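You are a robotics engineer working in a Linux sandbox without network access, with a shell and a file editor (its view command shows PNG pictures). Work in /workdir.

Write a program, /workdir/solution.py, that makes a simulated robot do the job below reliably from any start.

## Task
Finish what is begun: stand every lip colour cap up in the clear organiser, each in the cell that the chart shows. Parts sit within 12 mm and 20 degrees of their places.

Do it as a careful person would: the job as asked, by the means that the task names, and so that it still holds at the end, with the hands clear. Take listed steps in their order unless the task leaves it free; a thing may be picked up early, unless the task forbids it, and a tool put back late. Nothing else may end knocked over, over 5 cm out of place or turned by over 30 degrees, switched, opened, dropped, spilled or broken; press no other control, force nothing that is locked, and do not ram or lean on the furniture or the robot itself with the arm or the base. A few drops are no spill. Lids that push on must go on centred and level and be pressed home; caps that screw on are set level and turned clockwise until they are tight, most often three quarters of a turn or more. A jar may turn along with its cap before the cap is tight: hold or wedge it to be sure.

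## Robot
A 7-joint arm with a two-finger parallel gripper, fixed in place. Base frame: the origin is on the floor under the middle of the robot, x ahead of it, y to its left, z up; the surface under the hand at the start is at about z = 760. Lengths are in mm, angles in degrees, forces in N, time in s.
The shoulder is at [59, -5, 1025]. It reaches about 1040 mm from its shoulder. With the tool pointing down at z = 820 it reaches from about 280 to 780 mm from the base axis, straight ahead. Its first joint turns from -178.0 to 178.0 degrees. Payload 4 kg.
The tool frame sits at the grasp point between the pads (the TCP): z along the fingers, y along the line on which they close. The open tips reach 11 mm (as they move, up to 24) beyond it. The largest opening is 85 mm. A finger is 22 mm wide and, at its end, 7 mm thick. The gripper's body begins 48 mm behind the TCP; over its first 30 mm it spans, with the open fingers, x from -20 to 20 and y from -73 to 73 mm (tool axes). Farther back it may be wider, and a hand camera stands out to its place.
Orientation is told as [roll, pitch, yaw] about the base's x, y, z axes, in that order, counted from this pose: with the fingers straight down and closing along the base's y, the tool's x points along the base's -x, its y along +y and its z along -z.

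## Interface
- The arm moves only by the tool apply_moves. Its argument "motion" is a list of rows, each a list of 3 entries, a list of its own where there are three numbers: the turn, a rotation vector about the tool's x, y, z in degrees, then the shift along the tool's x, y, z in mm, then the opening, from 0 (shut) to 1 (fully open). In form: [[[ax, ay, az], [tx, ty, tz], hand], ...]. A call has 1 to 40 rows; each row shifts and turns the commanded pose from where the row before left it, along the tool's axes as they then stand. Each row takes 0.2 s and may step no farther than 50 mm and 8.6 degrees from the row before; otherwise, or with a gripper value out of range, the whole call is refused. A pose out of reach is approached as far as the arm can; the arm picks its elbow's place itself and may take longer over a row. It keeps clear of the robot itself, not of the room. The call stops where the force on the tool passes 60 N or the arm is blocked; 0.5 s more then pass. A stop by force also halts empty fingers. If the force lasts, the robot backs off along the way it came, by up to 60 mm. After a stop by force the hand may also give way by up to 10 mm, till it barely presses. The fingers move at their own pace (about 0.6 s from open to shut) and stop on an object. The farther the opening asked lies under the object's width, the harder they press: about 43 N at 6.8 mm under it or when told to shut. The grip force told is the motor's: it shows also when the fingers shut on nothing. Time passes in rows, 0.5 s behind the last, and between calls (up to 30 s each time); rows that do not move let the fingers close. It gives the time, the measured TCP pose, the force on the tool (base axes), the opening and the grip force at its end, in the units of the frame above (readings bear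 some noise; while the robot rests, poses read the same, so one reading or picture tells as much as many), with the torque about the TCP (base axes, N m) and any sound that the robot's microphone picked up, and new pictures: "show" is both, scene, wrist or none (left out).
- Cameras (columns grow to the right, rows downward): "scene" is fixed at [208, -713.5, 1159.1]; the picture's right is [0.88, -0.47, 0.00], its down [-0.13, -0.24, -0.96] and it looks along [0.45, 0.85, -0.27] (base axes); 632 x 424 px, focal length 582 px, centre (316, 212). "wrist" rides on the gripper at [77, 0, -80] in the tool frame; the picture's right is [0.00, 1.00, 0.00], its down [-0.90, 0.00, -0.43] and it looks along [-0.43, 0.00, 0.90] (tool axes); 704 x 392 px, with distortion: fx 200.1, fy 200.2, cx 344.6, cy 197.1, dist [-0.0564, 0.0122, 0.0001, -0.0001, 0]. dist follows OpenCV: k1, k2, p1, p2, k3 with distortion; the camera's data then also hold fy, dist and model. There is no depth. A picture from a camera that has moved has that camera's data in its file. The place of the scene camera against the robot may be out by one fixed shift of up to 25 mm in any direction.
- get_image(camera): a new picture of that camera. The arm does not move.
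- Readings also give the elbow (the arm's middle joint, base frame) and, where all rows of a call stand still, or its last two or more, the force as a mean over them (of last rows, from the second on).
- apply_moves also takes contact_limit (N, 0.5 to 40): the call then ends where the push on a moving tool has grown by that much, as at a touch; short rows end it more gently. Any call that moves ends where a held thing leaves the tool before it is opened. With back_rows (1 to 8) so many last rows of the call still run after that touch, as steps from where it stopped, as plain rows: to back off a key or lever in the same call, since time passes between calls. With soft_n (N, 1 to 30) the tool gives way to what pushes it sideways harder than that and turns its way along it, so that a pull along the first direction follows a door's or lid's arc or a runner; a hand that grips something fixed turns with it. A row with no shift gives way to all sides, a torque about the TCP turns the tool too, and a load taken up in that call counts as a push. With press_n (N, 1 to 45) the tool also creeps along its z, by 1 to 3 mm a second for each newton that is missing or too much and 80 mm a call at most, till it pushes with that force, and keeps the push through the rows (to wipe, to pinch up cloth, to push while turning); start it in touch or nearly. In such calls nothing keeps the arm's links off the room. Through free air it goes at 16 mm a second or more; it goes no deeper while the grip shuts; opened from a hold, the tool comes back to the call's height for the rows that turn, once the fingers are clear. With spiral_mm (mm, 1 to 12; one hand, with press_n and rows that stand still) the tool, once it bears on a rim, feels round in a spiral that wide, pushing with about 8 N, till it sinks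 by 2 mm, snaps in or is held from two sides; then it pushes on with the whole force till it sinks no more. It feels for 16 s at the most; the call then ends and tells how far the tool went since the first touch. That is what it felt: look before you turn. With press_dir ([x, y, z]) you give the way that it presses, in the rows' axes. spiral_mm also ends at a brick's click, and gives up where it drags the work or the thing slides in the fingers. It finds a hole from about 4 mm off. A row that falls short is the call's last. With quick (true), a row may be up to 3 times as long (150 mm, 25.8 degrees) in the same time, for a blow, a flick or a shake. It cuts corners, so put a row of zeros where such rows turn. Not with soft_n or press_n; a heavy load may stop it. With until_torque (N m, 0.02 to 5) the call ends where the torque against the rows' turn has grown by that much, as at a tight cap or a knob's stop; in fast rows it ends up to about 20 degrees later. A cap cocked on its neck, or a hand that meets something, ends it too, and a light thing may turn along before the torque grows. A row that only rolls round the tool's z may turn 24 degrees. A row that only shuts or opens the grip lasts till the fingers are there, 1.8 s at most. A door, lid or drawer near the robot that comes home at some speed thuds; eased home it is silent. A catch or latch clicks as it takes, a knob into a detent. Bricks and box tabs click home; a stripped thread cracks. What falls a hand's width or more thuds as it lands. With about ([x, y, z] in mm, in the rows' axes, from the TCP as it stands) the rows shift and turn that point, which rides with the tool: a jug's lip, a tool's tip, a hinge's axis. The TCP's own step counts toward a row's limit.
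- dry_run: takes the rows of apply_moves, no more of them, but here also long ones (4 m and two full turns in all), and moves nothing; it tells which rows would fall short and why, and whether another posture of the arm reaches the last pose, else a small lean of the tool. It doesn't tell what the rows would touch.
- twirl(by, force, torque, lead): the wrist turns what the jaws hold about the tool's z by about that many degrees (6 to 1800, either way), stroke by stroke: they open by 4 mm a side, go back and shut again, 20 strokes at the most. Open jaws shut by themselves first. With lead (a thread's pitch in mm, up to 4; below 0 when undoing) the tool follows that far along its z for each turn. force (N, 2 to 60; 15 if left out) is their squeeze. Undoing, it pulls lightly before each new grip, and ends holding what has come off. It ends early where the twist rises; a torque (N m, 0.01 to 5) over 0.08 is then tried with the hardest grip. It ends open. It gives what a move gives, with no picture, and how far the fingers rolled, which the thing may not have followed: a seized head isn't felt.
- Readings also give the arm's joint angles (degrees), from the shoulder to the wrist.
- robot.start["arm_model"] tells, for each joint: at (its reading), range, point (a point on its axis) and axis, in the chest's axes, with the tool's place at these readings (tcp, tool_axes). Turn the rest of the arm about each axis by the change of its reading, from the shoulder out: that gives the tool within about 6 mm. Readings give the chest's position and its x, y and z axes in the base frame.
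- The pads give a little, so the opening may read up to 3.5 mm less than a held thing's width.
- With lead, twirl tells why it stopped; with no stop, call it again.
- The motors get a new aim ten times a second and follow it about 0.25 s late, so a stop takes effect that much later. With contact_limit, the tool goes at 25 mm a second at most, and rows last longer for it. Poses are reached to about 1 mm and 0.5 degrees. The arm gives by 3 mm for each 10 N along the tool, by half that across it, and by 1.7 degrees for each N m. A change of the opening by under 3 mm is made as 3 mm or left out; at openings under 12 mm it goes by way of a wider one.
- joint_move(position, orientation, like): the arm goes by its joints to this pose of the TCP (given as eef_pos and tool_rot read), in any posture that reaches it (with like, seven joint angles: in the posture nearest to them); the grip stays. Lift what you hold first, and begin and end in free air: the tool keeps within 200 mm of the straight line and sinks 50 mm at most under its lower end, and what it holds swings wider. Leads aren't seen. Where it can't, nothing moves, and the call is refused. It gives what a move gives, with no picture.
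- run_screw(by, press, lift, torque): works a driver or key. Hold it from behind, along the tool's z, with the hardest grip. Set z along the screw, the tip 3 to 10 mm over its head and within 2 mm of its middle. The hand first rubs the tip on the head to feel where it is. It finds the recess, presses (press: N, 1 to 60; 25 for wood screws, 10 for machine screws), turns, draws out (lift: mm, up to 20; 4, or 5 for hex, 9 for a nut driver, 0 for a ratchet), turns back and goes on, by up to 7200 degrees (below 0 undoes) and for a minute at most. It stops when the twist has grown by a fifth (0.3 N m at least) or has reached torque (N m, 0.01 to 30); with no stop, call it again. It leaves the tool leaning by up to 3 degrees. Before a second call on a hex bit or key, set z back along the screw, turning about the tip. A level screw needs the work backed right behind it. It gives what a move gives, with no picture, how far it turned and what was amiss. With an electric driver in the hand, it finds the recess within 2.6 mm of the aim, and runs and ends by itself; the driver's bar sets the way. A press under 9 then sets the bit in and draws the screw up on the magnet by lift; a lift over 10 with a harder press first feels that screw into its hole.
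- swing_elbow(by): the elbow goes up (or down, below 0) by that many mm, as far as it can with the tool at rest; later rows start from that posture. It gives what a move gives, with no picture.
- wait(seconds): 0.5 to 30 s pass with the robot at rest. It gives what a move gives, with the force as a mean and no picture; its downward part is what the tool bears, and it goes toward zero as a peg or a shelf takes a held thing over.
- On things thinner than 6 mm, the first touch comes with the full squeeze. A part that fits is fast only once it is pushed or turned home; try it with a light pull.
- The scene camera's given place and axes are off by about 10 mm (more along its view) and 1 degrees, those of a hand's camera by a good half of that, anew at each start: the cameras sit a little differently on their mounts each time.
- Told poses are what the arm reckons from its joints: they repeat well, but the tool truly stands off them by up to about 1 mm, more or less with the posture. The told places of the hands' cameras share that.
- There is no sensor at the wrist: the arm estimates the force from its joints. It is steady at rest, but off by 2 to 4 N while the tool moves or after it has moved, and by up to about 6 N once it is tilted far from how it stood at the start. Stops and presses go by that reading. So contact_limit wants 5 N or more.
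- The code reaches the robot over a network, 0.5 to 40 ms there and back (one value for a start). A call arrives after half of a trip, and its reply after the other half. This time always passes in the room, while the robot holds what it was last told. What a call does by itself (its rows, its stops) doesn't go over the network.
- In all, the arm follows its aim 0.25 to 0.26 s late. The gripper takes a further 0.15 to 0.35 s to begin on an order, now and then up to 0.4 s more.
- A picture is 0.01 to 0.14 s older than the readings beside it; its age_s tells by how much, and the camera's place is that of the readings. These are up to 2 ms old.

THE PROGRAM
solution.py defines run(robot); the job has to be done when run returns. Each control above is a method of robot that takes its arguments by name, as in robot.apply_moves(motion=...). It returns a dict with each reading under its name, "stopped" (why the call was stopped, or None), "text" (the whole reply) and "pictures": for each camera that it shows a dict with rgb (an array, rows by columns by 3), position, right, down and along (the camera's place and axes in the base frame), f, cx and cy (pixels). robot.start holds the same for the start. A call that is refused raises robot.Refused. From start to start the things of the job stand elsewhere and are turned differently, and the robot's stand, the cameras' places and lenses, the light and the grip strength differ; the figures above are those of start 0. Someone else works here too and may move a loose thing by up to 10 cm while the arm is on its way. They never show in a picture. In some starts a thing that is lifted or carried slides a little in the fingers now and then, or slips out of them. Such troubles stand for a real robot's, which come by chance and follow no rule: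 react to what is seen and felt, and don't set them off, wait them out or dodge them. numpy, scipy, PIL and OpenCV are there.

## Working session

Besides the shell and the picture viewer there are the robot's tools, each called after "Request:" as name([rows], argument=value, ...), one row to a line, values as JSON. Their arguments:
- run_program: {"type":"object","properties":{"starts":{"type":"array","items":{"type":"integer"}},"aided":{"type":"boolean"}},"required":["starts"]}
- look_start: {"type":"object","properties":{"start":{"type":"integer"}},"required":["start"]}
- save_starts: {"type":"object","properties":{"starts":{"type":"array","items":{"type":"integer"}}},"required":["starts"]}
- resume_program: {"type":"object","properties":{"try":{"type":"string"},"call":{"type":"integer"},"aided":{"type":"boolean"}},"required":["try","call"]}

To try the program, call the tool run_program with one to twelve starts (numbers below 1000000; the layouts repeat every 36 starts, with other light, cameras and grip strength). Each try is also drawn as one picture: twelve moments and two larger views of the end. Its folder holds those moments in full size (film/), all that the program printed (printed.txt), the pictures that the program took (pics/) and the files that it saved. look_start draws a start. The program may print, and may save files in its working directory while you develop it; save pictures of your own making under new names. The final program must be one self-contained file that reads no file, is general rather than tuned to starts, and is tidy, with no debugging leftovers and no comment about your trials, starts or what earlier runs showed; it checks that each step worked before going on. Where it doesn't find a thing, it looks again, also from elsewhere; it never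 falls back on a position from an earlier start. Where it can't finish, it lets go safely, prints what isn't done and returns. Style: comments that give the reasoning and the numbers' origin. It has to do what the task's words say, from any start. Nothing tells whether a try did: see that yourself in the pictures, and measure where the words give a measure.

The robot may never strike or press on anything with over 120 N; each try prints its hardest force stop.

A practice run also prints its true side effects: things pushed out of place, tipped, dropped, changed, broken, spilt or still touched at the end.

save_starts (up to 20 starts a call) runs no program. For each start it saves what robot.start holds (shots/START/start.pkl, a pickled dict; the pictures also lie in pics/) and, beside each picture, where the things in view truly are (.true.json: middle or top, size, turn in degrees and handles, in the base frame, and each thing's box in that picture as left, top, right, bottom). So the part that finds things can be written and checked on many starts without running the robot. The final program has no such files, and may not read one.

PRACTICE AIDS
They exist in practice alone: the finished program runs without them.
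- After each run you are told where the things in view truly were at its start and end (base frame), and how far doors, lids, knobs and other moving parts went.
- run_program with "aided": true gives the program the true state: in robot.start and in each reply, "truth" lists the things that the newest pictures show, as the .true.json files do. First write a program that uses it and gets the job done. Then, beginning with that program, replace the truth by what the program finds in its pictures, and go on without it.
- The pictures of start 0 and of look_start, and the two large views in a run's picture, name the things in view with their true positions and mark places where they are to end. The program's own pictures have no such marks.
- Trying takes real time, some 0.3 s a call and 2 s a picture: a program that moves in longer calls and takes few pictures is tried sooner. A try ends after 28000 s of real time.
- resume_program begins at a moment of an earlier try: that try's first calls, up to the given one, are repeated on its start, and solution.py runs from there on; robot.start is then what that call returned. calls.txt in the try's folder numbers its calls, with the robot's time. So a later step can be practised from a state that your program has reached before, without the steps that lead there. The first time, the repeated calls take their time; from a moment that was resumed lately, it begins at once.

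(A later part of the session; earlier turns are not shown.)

Request:
run_program(starts=[3616,3617,3620,3621,3628,3629,3630,3632,3633,3634,3635])

```text
start 3616: the program ran to its end; ended at 1440 s after 580 calls; force stops 0; side effects: none; picture: runs/032_start3616/film.png
truly, at the start (base frame, mm): clear lipstick organiser middle [697.0, -36.0, 791.0], turned -91.0 degrees; black lipstick middle [537.0, 55.0, 770.0], turned -173.0 degrees; pale pink lemon-print lip gloss middle [611.0, -41.0, 769.0], turned 76.0 degrees; lilac-cap lip gloss middle [619.0, -167.0, 769.0], turned 22.0 degrees; peach lemon-print lip gloss middle [680.0, -199.0, 769.0], turned -93.0 degrees; square pink lipstick middle [643.0, -254.0, 771.0], turned -86.0 degrees; gold-cap lip gloss middle [766.0, -257.0, 768.0], turned -75.0 degrees; crusted cream lip oil middle [683.0, 181.0, 768.0], turned 81.0 degrees; silver-cap lip gloss middle [638.0, -118.0, 768.0], turned 24.0 degrees; purple lip cream middle [554.0, -166.0, 768.0], turned -27.0 degrees; coral and pink lip tint middle [620.0, 15.0, 768.0], turned -161.0 degrees; flower-cap lip gloss middle [606.0, 1.0, 767.0], turned 15.0 degrees; red-striped lip tint middle [631.0, -146.0, 769.0], turned 24.0 degrees; crusted white lip tint middle [687.0, 162.0, 766.0], turned 82.0 degrees; clear pink lip gloss middle [709.0, -144.0, 768.0], turned -96.0 degrees; short pink black-cap lip gloss middle [672.0, 124.0, 768.0], turned 83.0 degrees
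truly, at the end (base frame, mm): clear lipstick organiser middle [697.0, -36.0, 791.0], turned -91.0 degrees; black lipstick middle [662.0, 27.0, 776.0], turned -114.0 degrees; pale pink lemon-print lip gloss middle [661.0, 2.0, 786.0], turned -92.0 degrees; lilac-cap lip gloss middle [659.0, -22.0, 788.0], turned -92.0 degrees; peach lemon-print lip gloss middle [659.0, -48.0, 788.0], turned -132.0 degrees; square pink lipstick middle [658.0, -73.0, 776.0], turned -90.0 degrees; gold-cap lip gloss middle [659.0, -98.0, 789.0], turned -91.0 degrees; crusted cream lip oil middle [686.0, 27.0, 796.0], turned 180.0 degrees; silver-cap lip gloss middle [686.0, 5.0, 803.0], turned -93.0 degrees; purple lip cream middle [685.0, -22.0, 808.0], turned -140.0 degrees; coral and pink lip tint middle [683.0, -49.0, 807.0], turned -121.0 degrees; crusted white lip tint middle [711.0, 27.0, 813.0], turned 40.0 degrees; clear pink lip gloss middle [710.0, 2.0, 823.0], turned -94.0 degrees; long red black-cap lip gloss middle [709.0, -49.0, 813.0], turned 166.0 degrees; frosted-cap lip tint middle [707.0, -73.0, 824.0], turned -90.0 degrees; pink-cap lip gloss middle [708.0, -103.0, 825.0], turned -91.0 degrees
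Looking again: short, black cap was hemmed in.
Looking again: short, black cap was hemmed in.
All lip colours stand in their cells.

start 3617: the program ran to its end; ended at 1842 s after 741 calls; force stops 0; side effects: none; picture: runs/032_start3617/film.png
truly, at the start (base frame, mm): clear lipstick organiser middle [697.0, 64.0, 791.0], turned -91.0 degrees; black lipstick middle [533.0, 142.0, 770.0], turned -152.0 degrees; pale pink lemon-print lip gloss middle [611.0, 59.0, 769.0], turned 76.0 degrees; lilac-cap lip gloss middle [619.0, -67.0, 769.0], turned 22.0 degrees; peach lemon-print lip gloss middle [699.0, -91.0, 769.0], turned -97.0 degrees; square pink lipstick middle [739.0, -139.0, 771.0], turned -96.0 degrees; gold-cap lip gloss middle [643.0, -149.0, 768.0], turned -87.0 degrees; crusted cream lip oil middle [683.0, 281.0, 768.0], turned 81.0 degrees; silver-cap lip gloss middle [638.0, -18.0, 768.0], turned 24.0 degrees; purple lip cream middle [523.0, -24.0, 768.0], turned -35.0 degrees; coral and pink lip tint middle [620.0, 115.0, 768.0], turned -161.0 degrees; flower-cap lip gloss middle [606.0, 101.0, 767.0], turned 15.0 degrees; red-striped lip tint middle [631.0, -46.0, 769.0], turned 24.0 degrees; crusted white lip tint middle [687.0, 262.0, 766.0], turned 82.0 degrees; clear pink lip gloss middle [709.0, -44.0, 768.0], turned -96.0 degrees; short pink black-cap lip gloss middle [672.0, 224.0, 768.0], turned 83.0 degrees
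truly, at the end (base frame, mm): clear lipstick organiser middle [697.0, 64.0, 791.0], turned -91.0 degrees; black lipstick middle [662.0, 128.0, 776.0], turned -114.0 degrees; pale pink lemon-print lip gloss middle [660.0, 102.0, 786.0], turned -91.0 degrees; lilac-cap lip gloss middle [660.0, 77.0, 788.0], turned -50.0 degrees; peach lemon-print lip gloss middle [660.0, 51.0, 788.0], turned -133.0 degrees; square pink lipstick middle [659.0, 27.0, 776.0], turned -91.0 degrees; gold-cap lip gloss middle [658.0, 3.0, 789.0], turned -77.0 degrees; purple lip cream middle [684.0, 77.0, 808.0], turned -131.0 degrees; red-striped lip tint middle [682.0, 0.0, 789.0], turned -86.0 degrees; clear pink lip gloss middle [710.0, 102.0, 823.0], turned -88.0 degrees; long red black-cap lip gloss middle [709.0, 52.0, 813.0], turned -94.0 degrees; frosted-cap lip tint middle [708.0, 28.0, 824.0], turned -92.0 degrees; pink-cap lip gloss middle [710.0, 0.0, 825.0], turned -2.0 degrees; square silver lip gloss middle [736.0, 125.0, 829.0], turned -91.0 degrees; square beige lip gloss middle [734.0, 101.0, 831.0], turned -91.0 degrees; tulip-top lip gloss middle [735.0, 75.0, 831.0], turned -91.0 degrees
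Looking again: long, black cap was hemmed in.
Looking again: short, black cap was hemmed in.
Looking again: short, black cap slipped out of the fingers.
Looking again: long, black cap was hemmed in.
Looking again: coral and pink slipped out of the fingers.
Looking again: lilac cap, no lemon slipped out of the fingers.
All lip colours stand in their cells.

start 3620: the program ran to its end; ended at 1559 s after 637 calls; force stops 0; side effects: none; picture: runs/032_start3620/film.png
truly, at the start (base frame, mm): clear lipstick organiser middle [747.0, 14.0, 791.0], turned -91.0 degrees; black lipstick middle [576.0, -21.0, 770.0], turned -174.0 degrees; pale pink lemon-print lip gloss middle [661.0, 9.0, 769.0], turned 76.0 degrees; lilac-cap lip gloss middle [669.0, -117.0, 769.0], turned 22.0 degrees; peach lemon-print lip gloss middle [748.0, -141.0, 769.0], turned -97.0 degrees; square pink lipstick middle [668.0, -177.0, 771.0], turned -96.0 degrees; gold-cap lip gloss middle [793.0, -206.0, 768.0], turned -95.0 degrees; crusted cream lip oil middle [733.0, 231.0, 768.0], turned 81.0 degrees; silver-cap lip gloss middle [688.0, -68.0, 768.0], turned 24.0 degrees; purple lip cream middle [630.0, -106.0, 768.0], turned -11.0 degrees; coral and pink lip tint middle [670.0, 65.0, 768.0], turned -161.0 degrees; flower-cap lip gloss middle [613.0, 70.0, 767.0], turned 15.0 degrees; red-striped lip tint middle [681.0, -96.0, 769.0], turned 24.0 degrees; crusted white lip tint middle [737.0, 212.0, 766.0], turned 82.0 degrees; clear pink lip gloss middle [763.0, -91.0, 768.0], turned -95.0 degrees; short pink black-cap lip gloss middle [722.0, 174.0, 768.0], turned 83.0 degrees
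truly, at the end (base frame, mm): clear lipstick organiser middle [747.0, 14.0, 791.0], turned -91.0 degrees; black lipstick middle [711.0, 76.0, 776.0], turned -113.0 degrees; pale pink lemon-print lip gloss middle [710.0, 52.0, 786.0], turned -72.0 degrees; lilac-cap lip gloss middle [710.0, 28.0, 788.0], turned -94.0 degrees; peach lemon-print lip gloss middle [710.0, 3.0, 788.0], turned -120.0 degrees; square pink lipstick middle [709.0, -23.0, 776.0], turned -92.0 degrees; gold-cap lip gloss middle [708.0, -47.0, 789.0], turned -92.0 degrees; silver-cap lip gloss middle [736.0, 55.0, 803.0], turned -69.0 degrees; purple lip cream middle [735.0, 27.0, 808.0], turned -120.0 degrees; coral and pink lip tint middle [735.0, 0.0, 807.0], turned -111.0 degrees; red-striped lip tint middle [732.0, -50.0, 789.0], turned -91.0 degrees; crusted white lip tint middle [761.0, 77.0, 813.0], turned 151.0 degrees; clear pink lip gloss middle [762.0, 52.0, 823.0], turned -100.0 degrees; long red black-cap lip gloss middle [759.0, 1.0, 813.0], turned -83.0 degrees; frosted-cap lip tint middle [760.0, -23.0, 824.0], turned -94.0 degrees; pink-cap lip gloss middle [758.0, -50.0, 825.0], turned -96.0 degrees
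Looking again: long, black cap was hemmed in.
Looking again: short, black cap was hemmed in.
All lip colours stand in their cells.

start 3621: the program ran to its end; ended at 1452 s after 593 calls; force stops 0; side effects: none; picture: runs/032_start3621/film.png
truly, at the start (base frame, mm): clear lipstick organiser middle [708.0, -35.0, 791.0], turned -89.0 degrees; black lipstick middle [561.0, 49.0, 770.0], turned -173.0 degrees; pale pink lemon-print lip gloss middle [611.0, -41.0, 769.0], turned 76.0 degrees; lilac-cap lip gloss middle [619.0, -167.0, 769.0], turned 22.0 degrees; peach lemon-print lip gloss middle [698.0, -191.0, 769.0], turned -97.0 degrees; square pink lipstick middle [585.0, -233.0, 771.0], turned -82.0 degrees; gold-cap lip gloss middle [715.0, -256.0, 768.0], turned -92.0 degrees; crusted cream lip oil middle [683.0, 181.0, 768.0], turned 81.0 degrees; silver-cap lip gloss middle [638.0, -118.0, 768.0], turned 24.0 degrees; purple lip cream middle [562.0, -157.0, 768.0], turned 4.0 degrees; coral and pink lip tint middle [620.0, 15.0, 768.0], turned -161.0 degrees; flower-cap lip gloss middle [606.0, 1.0, 767.0], turned 15.0 degrees; red-striped lip tint middle [631.0, -146.0, 769.0], turned 24.0 degrees; crusted white lip tint middle [687.0, 162.0, 766.0], turned 82.0 degrees; clear pink lip gloss middle [709.0, -144.0, 768.0], turned -96.0 degrees; short pink black-cap lip gloss middle [672.0, 124.0, 768.0], turned 83.0 degrees
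truly, at the end (base frame, mm): clear lipstick organiser middle [708.0, -35.0, 791.0], turned -89.0 degrees; black lipstick middle [668.0, 27.0, 776.0], turned -108.0 degrees; pale pink lemon-print lip gloss middle [671.0, 1.0, 786.0], turned -88.0 degrees; lilac-cap lip gloss middle [670.0, -23.0, 788.0], turned -91.0 degrees; peach lemon-print lip gloss middle [670.0, -48.0, 788.0], turned -108.0 degrees; square pink lipstick middle [672.0, -73.0, 776.0], turned -88.0 degrees; gold-cap lip gloss middle [673.0, -99.0, 789.0], turned -88.0 degrees; crusted cream lip oil middle [694.0, 28.0, 796.0], turned -91.0 degrees; silver-cap lip gloss middle [694.0, 2.0, 803.0], turned -59.0 degrees; purple lip cream middle [695.0, -22.0, 808.0], turned -129.0 degrees; coral and pink lip tint middle [696.0, -47.0, 807.0], turned -68.0 degrees; crusted white lip tint middle [719.0, 29.0, 813.0], turned -69.0 degrees; clear pink lip gloss middle [719.0, 4.0, 823.0], turned -102.0 degrees; long red black-cap lip gloss middle [720.0, -45.0, 813.0], turned 101.0 degrees; frosted-cap lip tint middle [722.0, -73.0, 824.0], turned 1.0 degrees; square silver lip gloss middle [744.0, 29.0, 829.0], turned -89.0 degrees
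Looking again: short, black cap was hemmed in.
All lip colours stand in their cells.

start 3628: the program ran to its end; ended at 1569 s after 640 calls; force stops 0; side effects: none; picture: runs/032_start3628/film.png
truly, at the start (base frame, mm): clear lipstick organiser middle [697.0, -86.0, 791.0], turned -91.0 degrees; black lipstick middle [503.0, -89.0, 770.0], turned -145.0 degrees; pale pink lemon-print lip gloss middle [611.0, -91.0, 769.0], turned 76.0 degrees; lilac-cap lip gloss middle [619.0, -217.0, 769.0], turned 22.0 degrees; peach lemon-print lip gloss middle [698.0, -241.0, 769.0], turned -97.0 degrees; square pink lipstick middle [723.0, -286.0, 771.0], turned -78.0 degrees; gold-cap lip gloss middle [597.0, -308.0, 768.0], turned -81.0 degrees; crusted cream lip oil middle [683.0, 131.0, 768.0], turned 81.0 degrees; silver-cap lip gloss middle [638.0, -168.0, 768.0], turned 24.0 degrees; purple lip cream middle [581.0, -173.0, 768.0], turned -13.0 degrees; coral and pink lip tint middle [620.0, -35.0, 768.0], turned -161.0 degrees; flower-cap lip gloss middle [572.0, -26.0, 767.0], turned 19.0 degrees; red-striped lip tint middle [631.0, -196.0, 769.0], turned 24.0 degrees; crusted white lip tint middle [687.0, 112.0, 766.0], turned 82.0 degrees; clear pink lip gloss middle [709.0, -194.0, 768.0], turned -96.0 degrees; short pink black-cap lip gloss middle [672.0, 74.0, 768.0], turned 83.0 degrees
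truly, at the end (base frame, mm): clear lipstick organiser middle [697.0, -86.0, 791.0], turned -91.0 degrees; black lipstick middle [662.0, -24.0, 776.0], turned -107.0 degrees; pale pink lemon-print lip gloss middle [661.0, -47.0, 786.0], turned -111.0 degrees; lilac-cap lip gloss middle [660.0, -74.0, 788.0], turned -90.0 degrees; peach lemon-print lip gloss middle [659.0, -99.0, 788.0], turned -127.0 degrees; square pink lipstick middle [659.0, -123.0, 776.0], turned -91.0 degrees; gold-cap lip gloss middle [660.0, -147.0, 789.0], turned -91.0 degrees; crusted cream lip oil middle [686.0, -23.0, 796.0], turned 173.0 degrees; silver-cap lip gloss middle [686.0, -46.0, 803.0], turned 180.0 degrees; purple lip cream middle [686.0, -74.0, 808.0], turned 59.0 degrees; coral and pink lip tint middle [684.0, -99.0, 807.0], turned -151.0 degrees; crusted white lip tint middle [711.0, -24.0, 813.0], turned -90.0 degrees; clear pink lip gloss middle [709.0, -49.0, 823.0], turned -88.0 degrees; pink-cap lip gloss middle [709.0, -153.0, 825.0], turned -96.0 degrees; square silver lip gloss middle [736.0, -24.0, 829.0], turned -91.0 degrees; square beige lip gloss middle [736.0, -48.0, 831.0], turned -91.0 degrees
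Looking again: long, black cap was hemmed in.
Looking again: red stripes was hemmed in.
Looking again: red stripes was hemmed in.
All lip colours stand in their cells.

start 3629: the program ran to its end; ended at 1447 s after 602 calls; force stops 0; side effects: none; picture: runs/032_start3629/film.png
truly, at the start (base frame, mm): clear lipstick organiser middle [697.0, -36.0, 791.0], turned -91.0 degrees; black lipstick middle [519.0, 22.0, 770.0], turned -176.0 degrees; pale pink lemon-print lip gloss middle [611.0, -41.0, 769.0], turned 76.0 degrees; lilac-cap lip gloss middle [619.0, -167.0, 769.0], turned 22.0 degrees; peach lemon-print lip gloss middle [698.0, -191.0, 769.0], turned -97.0 degrees; square pink lipstick middle [671.0, -207.0, 771.0], turned -98.0 degrees; gold-cap lip gloss middle [739.0, -258.0, 768.0], turned -93.0 degrees; crusted cream lip oil middle [683.0, 181.0, 768.0], turned 81.0 degrees; silver-cap lip gloss middle [638.0, -118.0, 768.0], turned 24.0 degrees; purple lip cream middle [523.0, -127.0, 768.0], turned -43.0 degrees; coral and pink lip tint middle [620.0, 15.0, 768.0], turned -161.0 degrees; flower-cap lip gloss middle [606.0, 1.0, 767.0], turned 15.0 degrees; red-striped lip tint middle [631.0, -146.0, 769.0], turned 24.0 degrees; crusted white lip tint middle [687.0, 162.0, 766.0], turned 82.0 degrees; clear pink lip gloss middle [709.0, -144.0, 768.0], turned -96.0 degrees; short pink black-cap lip gloss middle [672.0, 124.0, 768.0], turned 83.0 degrees
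truly, at the end (base frame, mm): clear lipstick organiser middle [697.0, -35.0, 791.0], turned -92.0 degrees; black lipstick middle [662.0, 29.0, 776.0], turned -111.0 degrees; pale pink lemon-print lip gloss middle [660.0, 4.0, 786.0], turned -91.0 degrees; lilac-cap lip gloss middle [660.0, -22.0, 788.0], turned -94.0 degrees; peach lemon-print lip gloss middle [659.0, -46.0, 788.0], turned -109.0 degrees; square pink lipstick middle [658.0, -72.0, 776.0], turned -92.0 degrees; gold-cap lip gloss middle [659.0, -95.0, 789.0], turned -89.0 degrees; crusted cream lip oil middle [687.0, 26.0, 796.0], turned 146.0 degrees; purple lip cream middle [685.0, -20.0, 808.0], turned -132.0 degrees; coral and pink lip tint middle [685.0, -47.0, 807.0], turned -112.0 degrees; crusted white lip tint middle [712.0, 26.0, 813.0], turned -91.0 degrees; clear pink lip gloss middle [710.0, 0.0, 823.0], turned -82.0 degrees; frosted-cap lip tint middle [708.0, -72.0, 824.0], turned -84.0 degrees; pink-cap lip gloss middle [707.0, -98.0, 825.0], turned -89.0 degrees; square silver lip gloss middle [736.0, 26.0, 829.0], turned -92.0 degrees; square beige lip gloss middle [735.0, 1.0, 831.0], turned -92.0 degrees
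Looking again: long, black cap was hemmed in.
Looking again: mauve, pink cap slipped out of the fingers.
All lip colours stand in their cells.

start 3630: the program ran to its end; ended at 1545 s after 627 calls; force stops 0; side effects: none; picture: runs/032_start3630/film.png
truly, at the start (base frame, mm): clear lipstick organiser middle [747.0, 14.0, 791.0], turned -91.0 degrees; black lipstick middle [565.0, 9.0, 770.0], turned -170.0 degrees; pale pink lemon-print lip gloss middle [661.0, 9.0, 769.0], turned 76.0 degrees; lilac-cap lip gloss middle [669.0, -117.0, 769.0], turned 22.0 degrees; peach lemon-print lip gloss middle [838.0, -163.0, 769.0], turned -114.0 degrees; square pink lipstick middle [721.0, -157.0, 771.0], turned -98.0 degrees; gold-cap lip gloss middle [698.0, -193.0, 768.0], turned -109.0 degrees; crusted cream lip oil middle [733.0, 231.0, 768.0], turned 81.0 degrees; silver-cap lip gloss middle [688.0, -68.0, 768.0], turned 24.0 degrees; purple lip cream middle [618.0, -127.0, 768.0], turned -2.0 degrees; coral and pink lip tint middle [670.0, 65.0, 768.0], turned -161.0 degrees; flower-cap lip gloss middle [656.0, 51.0, 767.0], turned 15.0 degrees; red-striped lip tint middle [681.0, -96.0, 769.0], turned 24.0 degrees; crusted white lip tint middle [737.0, 212.0, 766.0], turned 82.0 degrees; clear pink lip gloss middle [759.0, -94.0, 768.0], turned -96.0 degrees; short pink black-cap lip gloss middle [722.0, 174.0, 768.0], turned 83.0 degrees
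truly, at the end (base frame, mm): clear lipstick organiser middle [747.0, 14.0, 791.0], turned -91.0 degrees; black lipstick middle [712.0, 77.0, 776.0], turned -108.0 degrees; pale pink lemon-print lip gloss middle [711.0, 51.0, 786.0], turned -109.0 degrees; lilac-cap lip gloss middle [710.0, 28.0, 788.0], turned -94.0 degrees; peach lemon-print lip gloss middle [710.0, 3.0, 788.0], turned -112.0 degrees; square pink lipstick middle [709.0, -24.0, 776.0], turned -92.0 degrees; gold-cap lip gloss middle [709.0, -48.0, 789.0], turned -93.0 degrees; crusted cream lip oil middle [736.0, 77.0, 796.0], turned 141.0 degrees; purple lip cream middle [735.0, 27.0, 808.0], turned -131.0 degrees; coral and pink lip tint middle [735.0, 0.0, 807.0], turned -112.0 degrees; crusted white lip tint middle [761.0, 75.0, 813.0], turned 79.0 degrees; clear pink lip gloss middle [761.0, 49.0, 823.0], turned -89.0 degrees; frosted-cap lip tint middle [758.0, -22.0, 824.0], turned -101.0 degrees; pink-cap lip gloss middle [760.0, -50.0, 825.0], turned 19.0 degrees; square silver lip gloss middle [786.0, 75.0, 829.0], turned -91.0 degrees; square beige lip gloss middle [786.0, 50.0, 831.0], turned -91.0 degrees
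Looking again: long, black cap was hemmed in.
Looking again: short, black cap was hemmed in.
Looking again: long, black cap was hemmed in.
All lip colours stand in their cells.

start 3632: the program ran to its end; ended at 1525 s after 617 calls; force stops 0; side effects: none; picture: runs/032_start3632/film.png
truly, at the start (base frame, mm): clear lipstick organiser middle [697.0, 64.0, 791.0], turned -91.0 degrees; black lipstick middle [527.0, 122.0, 770.0], turned -177.0 degrees; pale pink lemon-print lip gloss middle [611.0, 59.0, 769.0], turned 76.0 degrees; lilac-cap lip gloss middle [619.0, -67.0, 769.0], turned 23.0 degrees; peach lemon-print lip gloss middle [699.0, -90.0, 769.0], turned -97.0 degrees; square pink lipstick middle [615.0, -133.0, 771.0], turned -113.0 degrees; gold-cap lip gloss middle [732.0, -154.0, 768.0], turned -97.0 degrees; crusted cream lip oil middle [683.0, 281.0, 768.0], turned 81.0 degrees; silver-cap lip gloss middle [638.0, -18.0, 768.0], turned 24.0 degrees; purple lip cream middle [545.0, -51.0, 768.0], turned -7.0 degrees; coral and pink lip tint middle [620.0, 115.0, 768.0], turned -161.0 degrees; flower-cap lip gloss middle [606.0, 102.0, 767.0], turned 16.0 degrees; red-striped lip tint middle [631.0, -45.0, 769.0], turned 24.0 degrees; crusted white lip tint middle [687.0, 262.0, 766.0], turned 82.0 degrees; clear pink lip gloss middle [709.0, -44.0, 768.0], turned -96.0 degrees; short pink black-cap lip gloss middle [672.0, 225.0, 768.0], turned 83.0 degrees
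truly, at the end (base frame, mm): clear lipstick organiser middle [697.0, 64.0, 791.0], turned -91.0 degrees; black lipstick middle [661.0, 128.0, 776.0], turned -113.0 degrees; pale pink lemon-print lip gloss middle [662.0, 101.0, 786.0], turned -73.0 degrees; lilac-cap lip gloss middle [660.0, 77.0, 788.0], turned -95.0 degrees; peach lemon-print lip gloss middle [659.0, 52.0, 788.0], turned -96.0 degrees; square pink lipstick middle [659.0, 28.0, 776.0], turned -91.0 degrees; gold-cap lip gloss middle [659.0, 1.0, 789.0], turned -90.0 degrees; purple lip cream middle [686.0, 78.0, 808.0], turned -134.0 degrees; coral and pink lip tint middle [684.0, 51.0, 807.0], turned -69.0 degrees; red-striped lip tint middle [684.0, 2.0, 789.0], turned -128.0 degrees; short pink black-cap lip gloss middle [711.0, 77.0, 806.0], turned -89.0 degrees; long red black-cap lip gloss middle [710.0, 50.0, 813.0], turned -24.0 degrees; frosted-cap lip tint middle [710.0, 27.0, 824.0], turned -82.0 degrees; pink-cap lip gloss middle [708.0, 0.0, 825.0], turned 119.0 degrees; square silver lip gloss middle [736.0, 126.0, 829.0], turned -91.0 degrees; tulip-top lip gloss middle [735.0, 76.0, 831.0], turned -91.0 degrees
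Looking again: long, black cap was hemmed in.
Looking again: long, black cap was hemmed in.
All lip colours stand in their cells.

start 3633: the program ran to its end; ended at 2227 s after 923 calls; force stops 0; side effects: none; picture: runs/032_start3633/film.png
truly, at the start (base frame, mm): clear lipstick organiser middle [697.0, 14.0, 791.0], turned -91.0 degrees; black lipstick middle [556.0, 107.0, 770.0], turned -157.0 degrees; pale pink lemon-print lip gloss middle [611.0, 9.0, 769.0], turned 76.0 degrees; lilac-cap lip gloss middle [621.0, -140.0, 769.0], turned 16.0 degrees; peach lemon-print lip gloss middle [698.0, -141.0, 769.0], turned -97.0 degrees; square pink lipstick middle [671.0, -157.0, 771.0], turned -98.0 degrees; gold-cap lip gloss middle [705.0, -207.0, 768.0], turned -81.0 degrees; crusted cream lip oil middle [546.0, 228.0, 768.0], turned 119.0 degrees; silver-cap lip gloss middle [638.0, -68.0, 768.0], turned 24.0 degrees; purple lip cream middle [531.0, -72.0, 768.0], turned -35.0 degrees; coral and pink lip tint middle [620.0, 65.0, 768.0], turned -161.0 degrees; flower-cap lip gloss middle [606.0, 51.0, 767.0], turned 15.0 degrees; red-striped lip tint middle [631.0, -96.0, 769.0], turned 24.0 degrees; crusted white lip tint middle [687.0, 212.0, 766.0], turned 82.0 degrees; clear pink lip gloss middle [709.0, -94.0, 768.0], turned -96.0 degrees; short pink black-cap lip gloss middle [672.0, 174.0, 768.0], turned 83.0 degrees
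truly, at the end (base frame, mm): clear lipstick organiser middle [697.0, 14.0, 791.0], turned -91.0 degrees; black lipstick middle [662.0, 77.0, 776.0], turned -108.0 degrees; pale pink lemon-print lip gloss middle [661.0, 53.0, 786.0], turned -94.0 degrees; lilac-cap lip gloss middle [661.0, 26.0, 788.0], turned -62.0 degrees; peach lemon-print lip gloss middle [661.0, 2.0, 788.0], turned -129.0 degrees; square pink lipstick middle [660.0, -24.0, 776.0], turned -91.0 degrees; gold-cap lip gloss middle [660.0, -48.0, 789.0], turned -91.0 degrees; silver-cap lip gloss middle [686.0, 55.0, 803.0], turned -91.0 degrees; purple lip cream middle [686.0, 27.0, 808.0], turned -119.0 degrees; coral and pink lip tint middle [685.0, 1.0, 807.0], turned -133.0 degrees; flower-cap lip gloss middle [686.0, -27.0, 804.0], turned -69.0 degrees; red-striped lip tint middle [684.0, -50.0, 789.0], turned -71.0 degrees; clear pink lip gloss middle [712.0, 52.0, 823.0], turned 159.0 degrees; frosted-cap lip tint middle [711.0, -24.0, 824.0], turned -106.0 degrees; pink-cap lip gloss middle [711.0, -50.0, 825.0], turned -79.0 degrees; square silver lip gloss middle [736.0, 76.0, 829.0], turned -91.0 degrees
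Looking again: short, black cap was hemmed in.
Looking again: short, black cap was hemmed in.
Looking again: red stripes was hemmed in.
Looking again: red stripes slipped out of the fingers.
Looking again: red, silver cap slipped out of the fingers.
All lip colours stand in their cells.

start 3634: the program ran to its end; ended at 1339 s after 553 calls; force stops 0; side effects: none; picture: runs/032_start3634/film.png
truly, at the start (base frame, mm): clear lipstick organiser middle [757.0, -90.0, 791.0], turned -91.0 degrees; black lipstick middle [531.0, -44.0, 770.0], turned -176.0 degrees; pale pink lemon-print lip gloss middle [611.0, -91.0, 769.0], turned 76.0 degrees; lilac-cap lip gloss middle [619.0, -217.0, 769.0], turned 22.0 degrees; peach lemon-print lip gloss middle [732.0, -244.0, 769.0], turned -95.0 degrees; square pink lipstick middle [715.0, -301.0, 771.0], turned -82.0 degrees; gold-cap lip gloss middle [606.0, -298.0, 768.0], turned -102.0 degrees; crusted cream lip oil middle [683.0, 131.0, 768.0], turned 81.0 degrees; silver-cap lip gloss middle [638.0, -168.0, 768.0], turned 24.0 degrees; purple lip cream middle [544.0, -190.0, 768.0], turned -15.0 degrees; coral and pink lip tint middle [620.0, -35.0, 768.0], turned -161.0 degrees; flower-cap lip gloss middle [606.0, -49.0, 767.0], turned 15.0 degrees; red-striped lip tint middle [631.0, -196.0, 769.0], turned 24.0 degrees; crusted white lip tint middle [687.0, 112.0, 766.0], turned 82.0 degrees; clear pink lip gloss middle [709.0, -194.0, 768.0], turned -96.0 degrees; short pink black-cap lip gloss middle [672.0, 74.0, 768.0], turned 83.0 degrees
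truly, at the end (base frame, mm): clear lipstick organiser middle [757.0, -90.0, 791.0], turned -91.0 degrees; black lipstick middle [721.0, -27.0, 776.0], turned -109.0 degrees; pale pink lemon-print lip gloss middle [721.0, -52.0, 786.0], turned -94.0 degrees; lilac-cap lip gloss middle [721.0, -77.0, 788.0], turned -93.0 degrees; peach lemon-print lip gloss middle [720.0, -102.0, 788.0], turned -109.0 degrees; square pink lipstick middle [718.0, -126.0, 776.0], turned -91.0 degrees; gold-cap lip gloss middle [718.0, -152.0, 789.0], turned -90.0 degrees; silver-cap lip gloss middle [746.0, -51.0, 803.0], turned -36.0 degrees; purple lip cream middle [745.0, -77.0, 808.0], turned -153.0 degrees; flower-cap lip gloss middle [744.0, -131.0, 804.0], turned -90.0 degrees; red-striped lip tint middle [744.0, -152.0, 789.0], turned -84.0 degrees; frosted-cap lip tint middle [768.0, -128.0, 824.0], turned -81.0 degrees; pink-cap lip gloss middle [768.0, -157.0, 825.0], turned -81.0 degrees; square silver lip gloss middle [795.0, -28.0, 829.0], turned -91.0 degrees; square beige lip gloss middle [796.0, -52.0, 831.0], turned -91.0 degrees; tulip-top lip gloss middle [795.0, -78.0, 831.0], turned -91.0 degrees
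Looking again: long, black cap was hemmed in.
All lip colours stand in their cells.

start 3635: the program ran to its end; ended at 1530 s after 626 calls; force stops 0; side effects: none; picture: runs/032_start3635/film.png
truly, at the start (base frame, mm): clear lipstick organiser middle [697.0, -36.0, 791.0], turned -91.0 degrees; black lipstick middle [530.0, 69.0, 770.0], turned -161.0 degrees; pale pink lemon-print lip gloss middle [611.0, -41.0, 769.0], turned 76.0 degrees; lilac-cap lip gloss middle [619.0, -167.0, 769.0], turned 22.0 degrees; peach lemon-print lip gloss middle [698.0, -191.0, 769.0], turned -97.0 degrees; square pink lipstick middle [619.0, -224.0, 771.0], turned -102.0 degrees; gold-cap lip gloss middle [795.0, -251.0, 768.0], turned -92.0 degrees; crusted cream lip oil middle [683.0, 181.0, 768.0], turned 81.0 degrees; silver-cap lip gloss middle [638.0, -118.0, 768.0], turned 24.0 degrees; purple lip cream middle [562.0, -138.0, 768.0], turned -6.0 degrees; coral and pink lip tint middle [620.0, 15.0, 768.0], turned -161.0 degrees; flower-cap lip gloss middle [607.0, 3.0, 767.0], turned 16.0 degrees; red-striped lip tint middle [631.0, -146.0, 769.0], turned 24.0 degrees; crusted white lip tint middle [687.0, 162.0, 766.0], turned 82.0 degrees; clear pink lip gloss middle [709.0, -144.0, 768.0], turned -96.0 degrees; short pink black-cap lip gloss middle [672.0, 124.0, 768.0], turned 83.0 degrees
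truly, at the end (base frame, mm): clear lipstick organiser middle [697.0, -36.0, 791.0], turned -91.0 degrees; black lipstick middle [661.0, 26.0, 776.0], turned -110.0 degrees; pale pink lemon-print lip gloss middle [661.0, 1.0, 786.0], turned -92.0 degrees; lilac-cap lip gloss middle [659.0, -23.0, 788.0], turned -93.0 degrees; peach lemon-print lip gloss middle [660.0, -49.0, 788.0], turned -129.0 degrees; square pink lipstick middle [659.0, -74.0, 776.0], turned -92.0 degrees; gold-cap lip gloss middle [659.0, -97.0, 789.0], turned -93.0 degrees; silver-cap lip gloss middle [685.0, 3.0, 803.0], turned -82.0 degrees; purple lip cream middle [686.0, -24.0, 808.0], turned -130.0 degrees; coral and pink lip tint middle [682.0, -47.0, 807.0], turned -110.0 degrees; flower-cap lip gloss middle [683.0, -76.0, 804.0], turned -90.0 degrees; red-striped lip tint middle [683.0, -99.0, 789.0], turned -121.0 degrees; clear pink lip gloss middle [710.0, 0.0, 823.0], turned -93.0 degrees; long red black-cap lip gloss middle [709.0, -47.0, 813.0], turned -61.0 degrees; frosted-cap lip tint middle [708.0, -75.0, 824.0], turned -80.0 degrees; pink-cap lip gloss middle [708.0, -98.0, 825.0], turned -96.0 degrees
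Looking again: short, black cap was hemmed in.
Looking again: short, black cap was hemmed in.
All lip colours stand in their cells.
```

```bash
cd /workdir; cat /tmp/ends.py; python /tmp/ends.py 032 0 6; cp /tmp/a.png /tmp/a1.png; python /tmp/ends.py 032 6 12; cp /tmp/a.png /tmp/a2.png
```

```text
import glob,cv2,sys,numpy as np
ims=[]
for d in sorted(glob.glob('/workdir/runs/'+sys.argv[1]+'*'))[int(sys.argv[2]):int(sys.argv[3])]:
    f=sorted(glob.glob(d+'/pics/*_wrist.png'))[-2]
    im=cv2.imread(f).astype(np.float32); im=im*170/np.percentile(im,70)
    im=cv2.resize(np.clip(im[70:300,230:460],0,255).astype(np.uint8)[::-1,::-1],None,fx=2,fy=2,interpolation=cv2.INTER_CUBIC)
    cv2.putText(im,d.split('start')[1],(4,18),0,.6,(0,0,255),2); ims.append(im)
ims+=[ims[0]*0]*(-len(ims)%3)
cv2.imwrite('/tmp/a.png',np.vstack([np.hstack(ims[i:i+3]) for i in range(0,len(ims),3)]))
```

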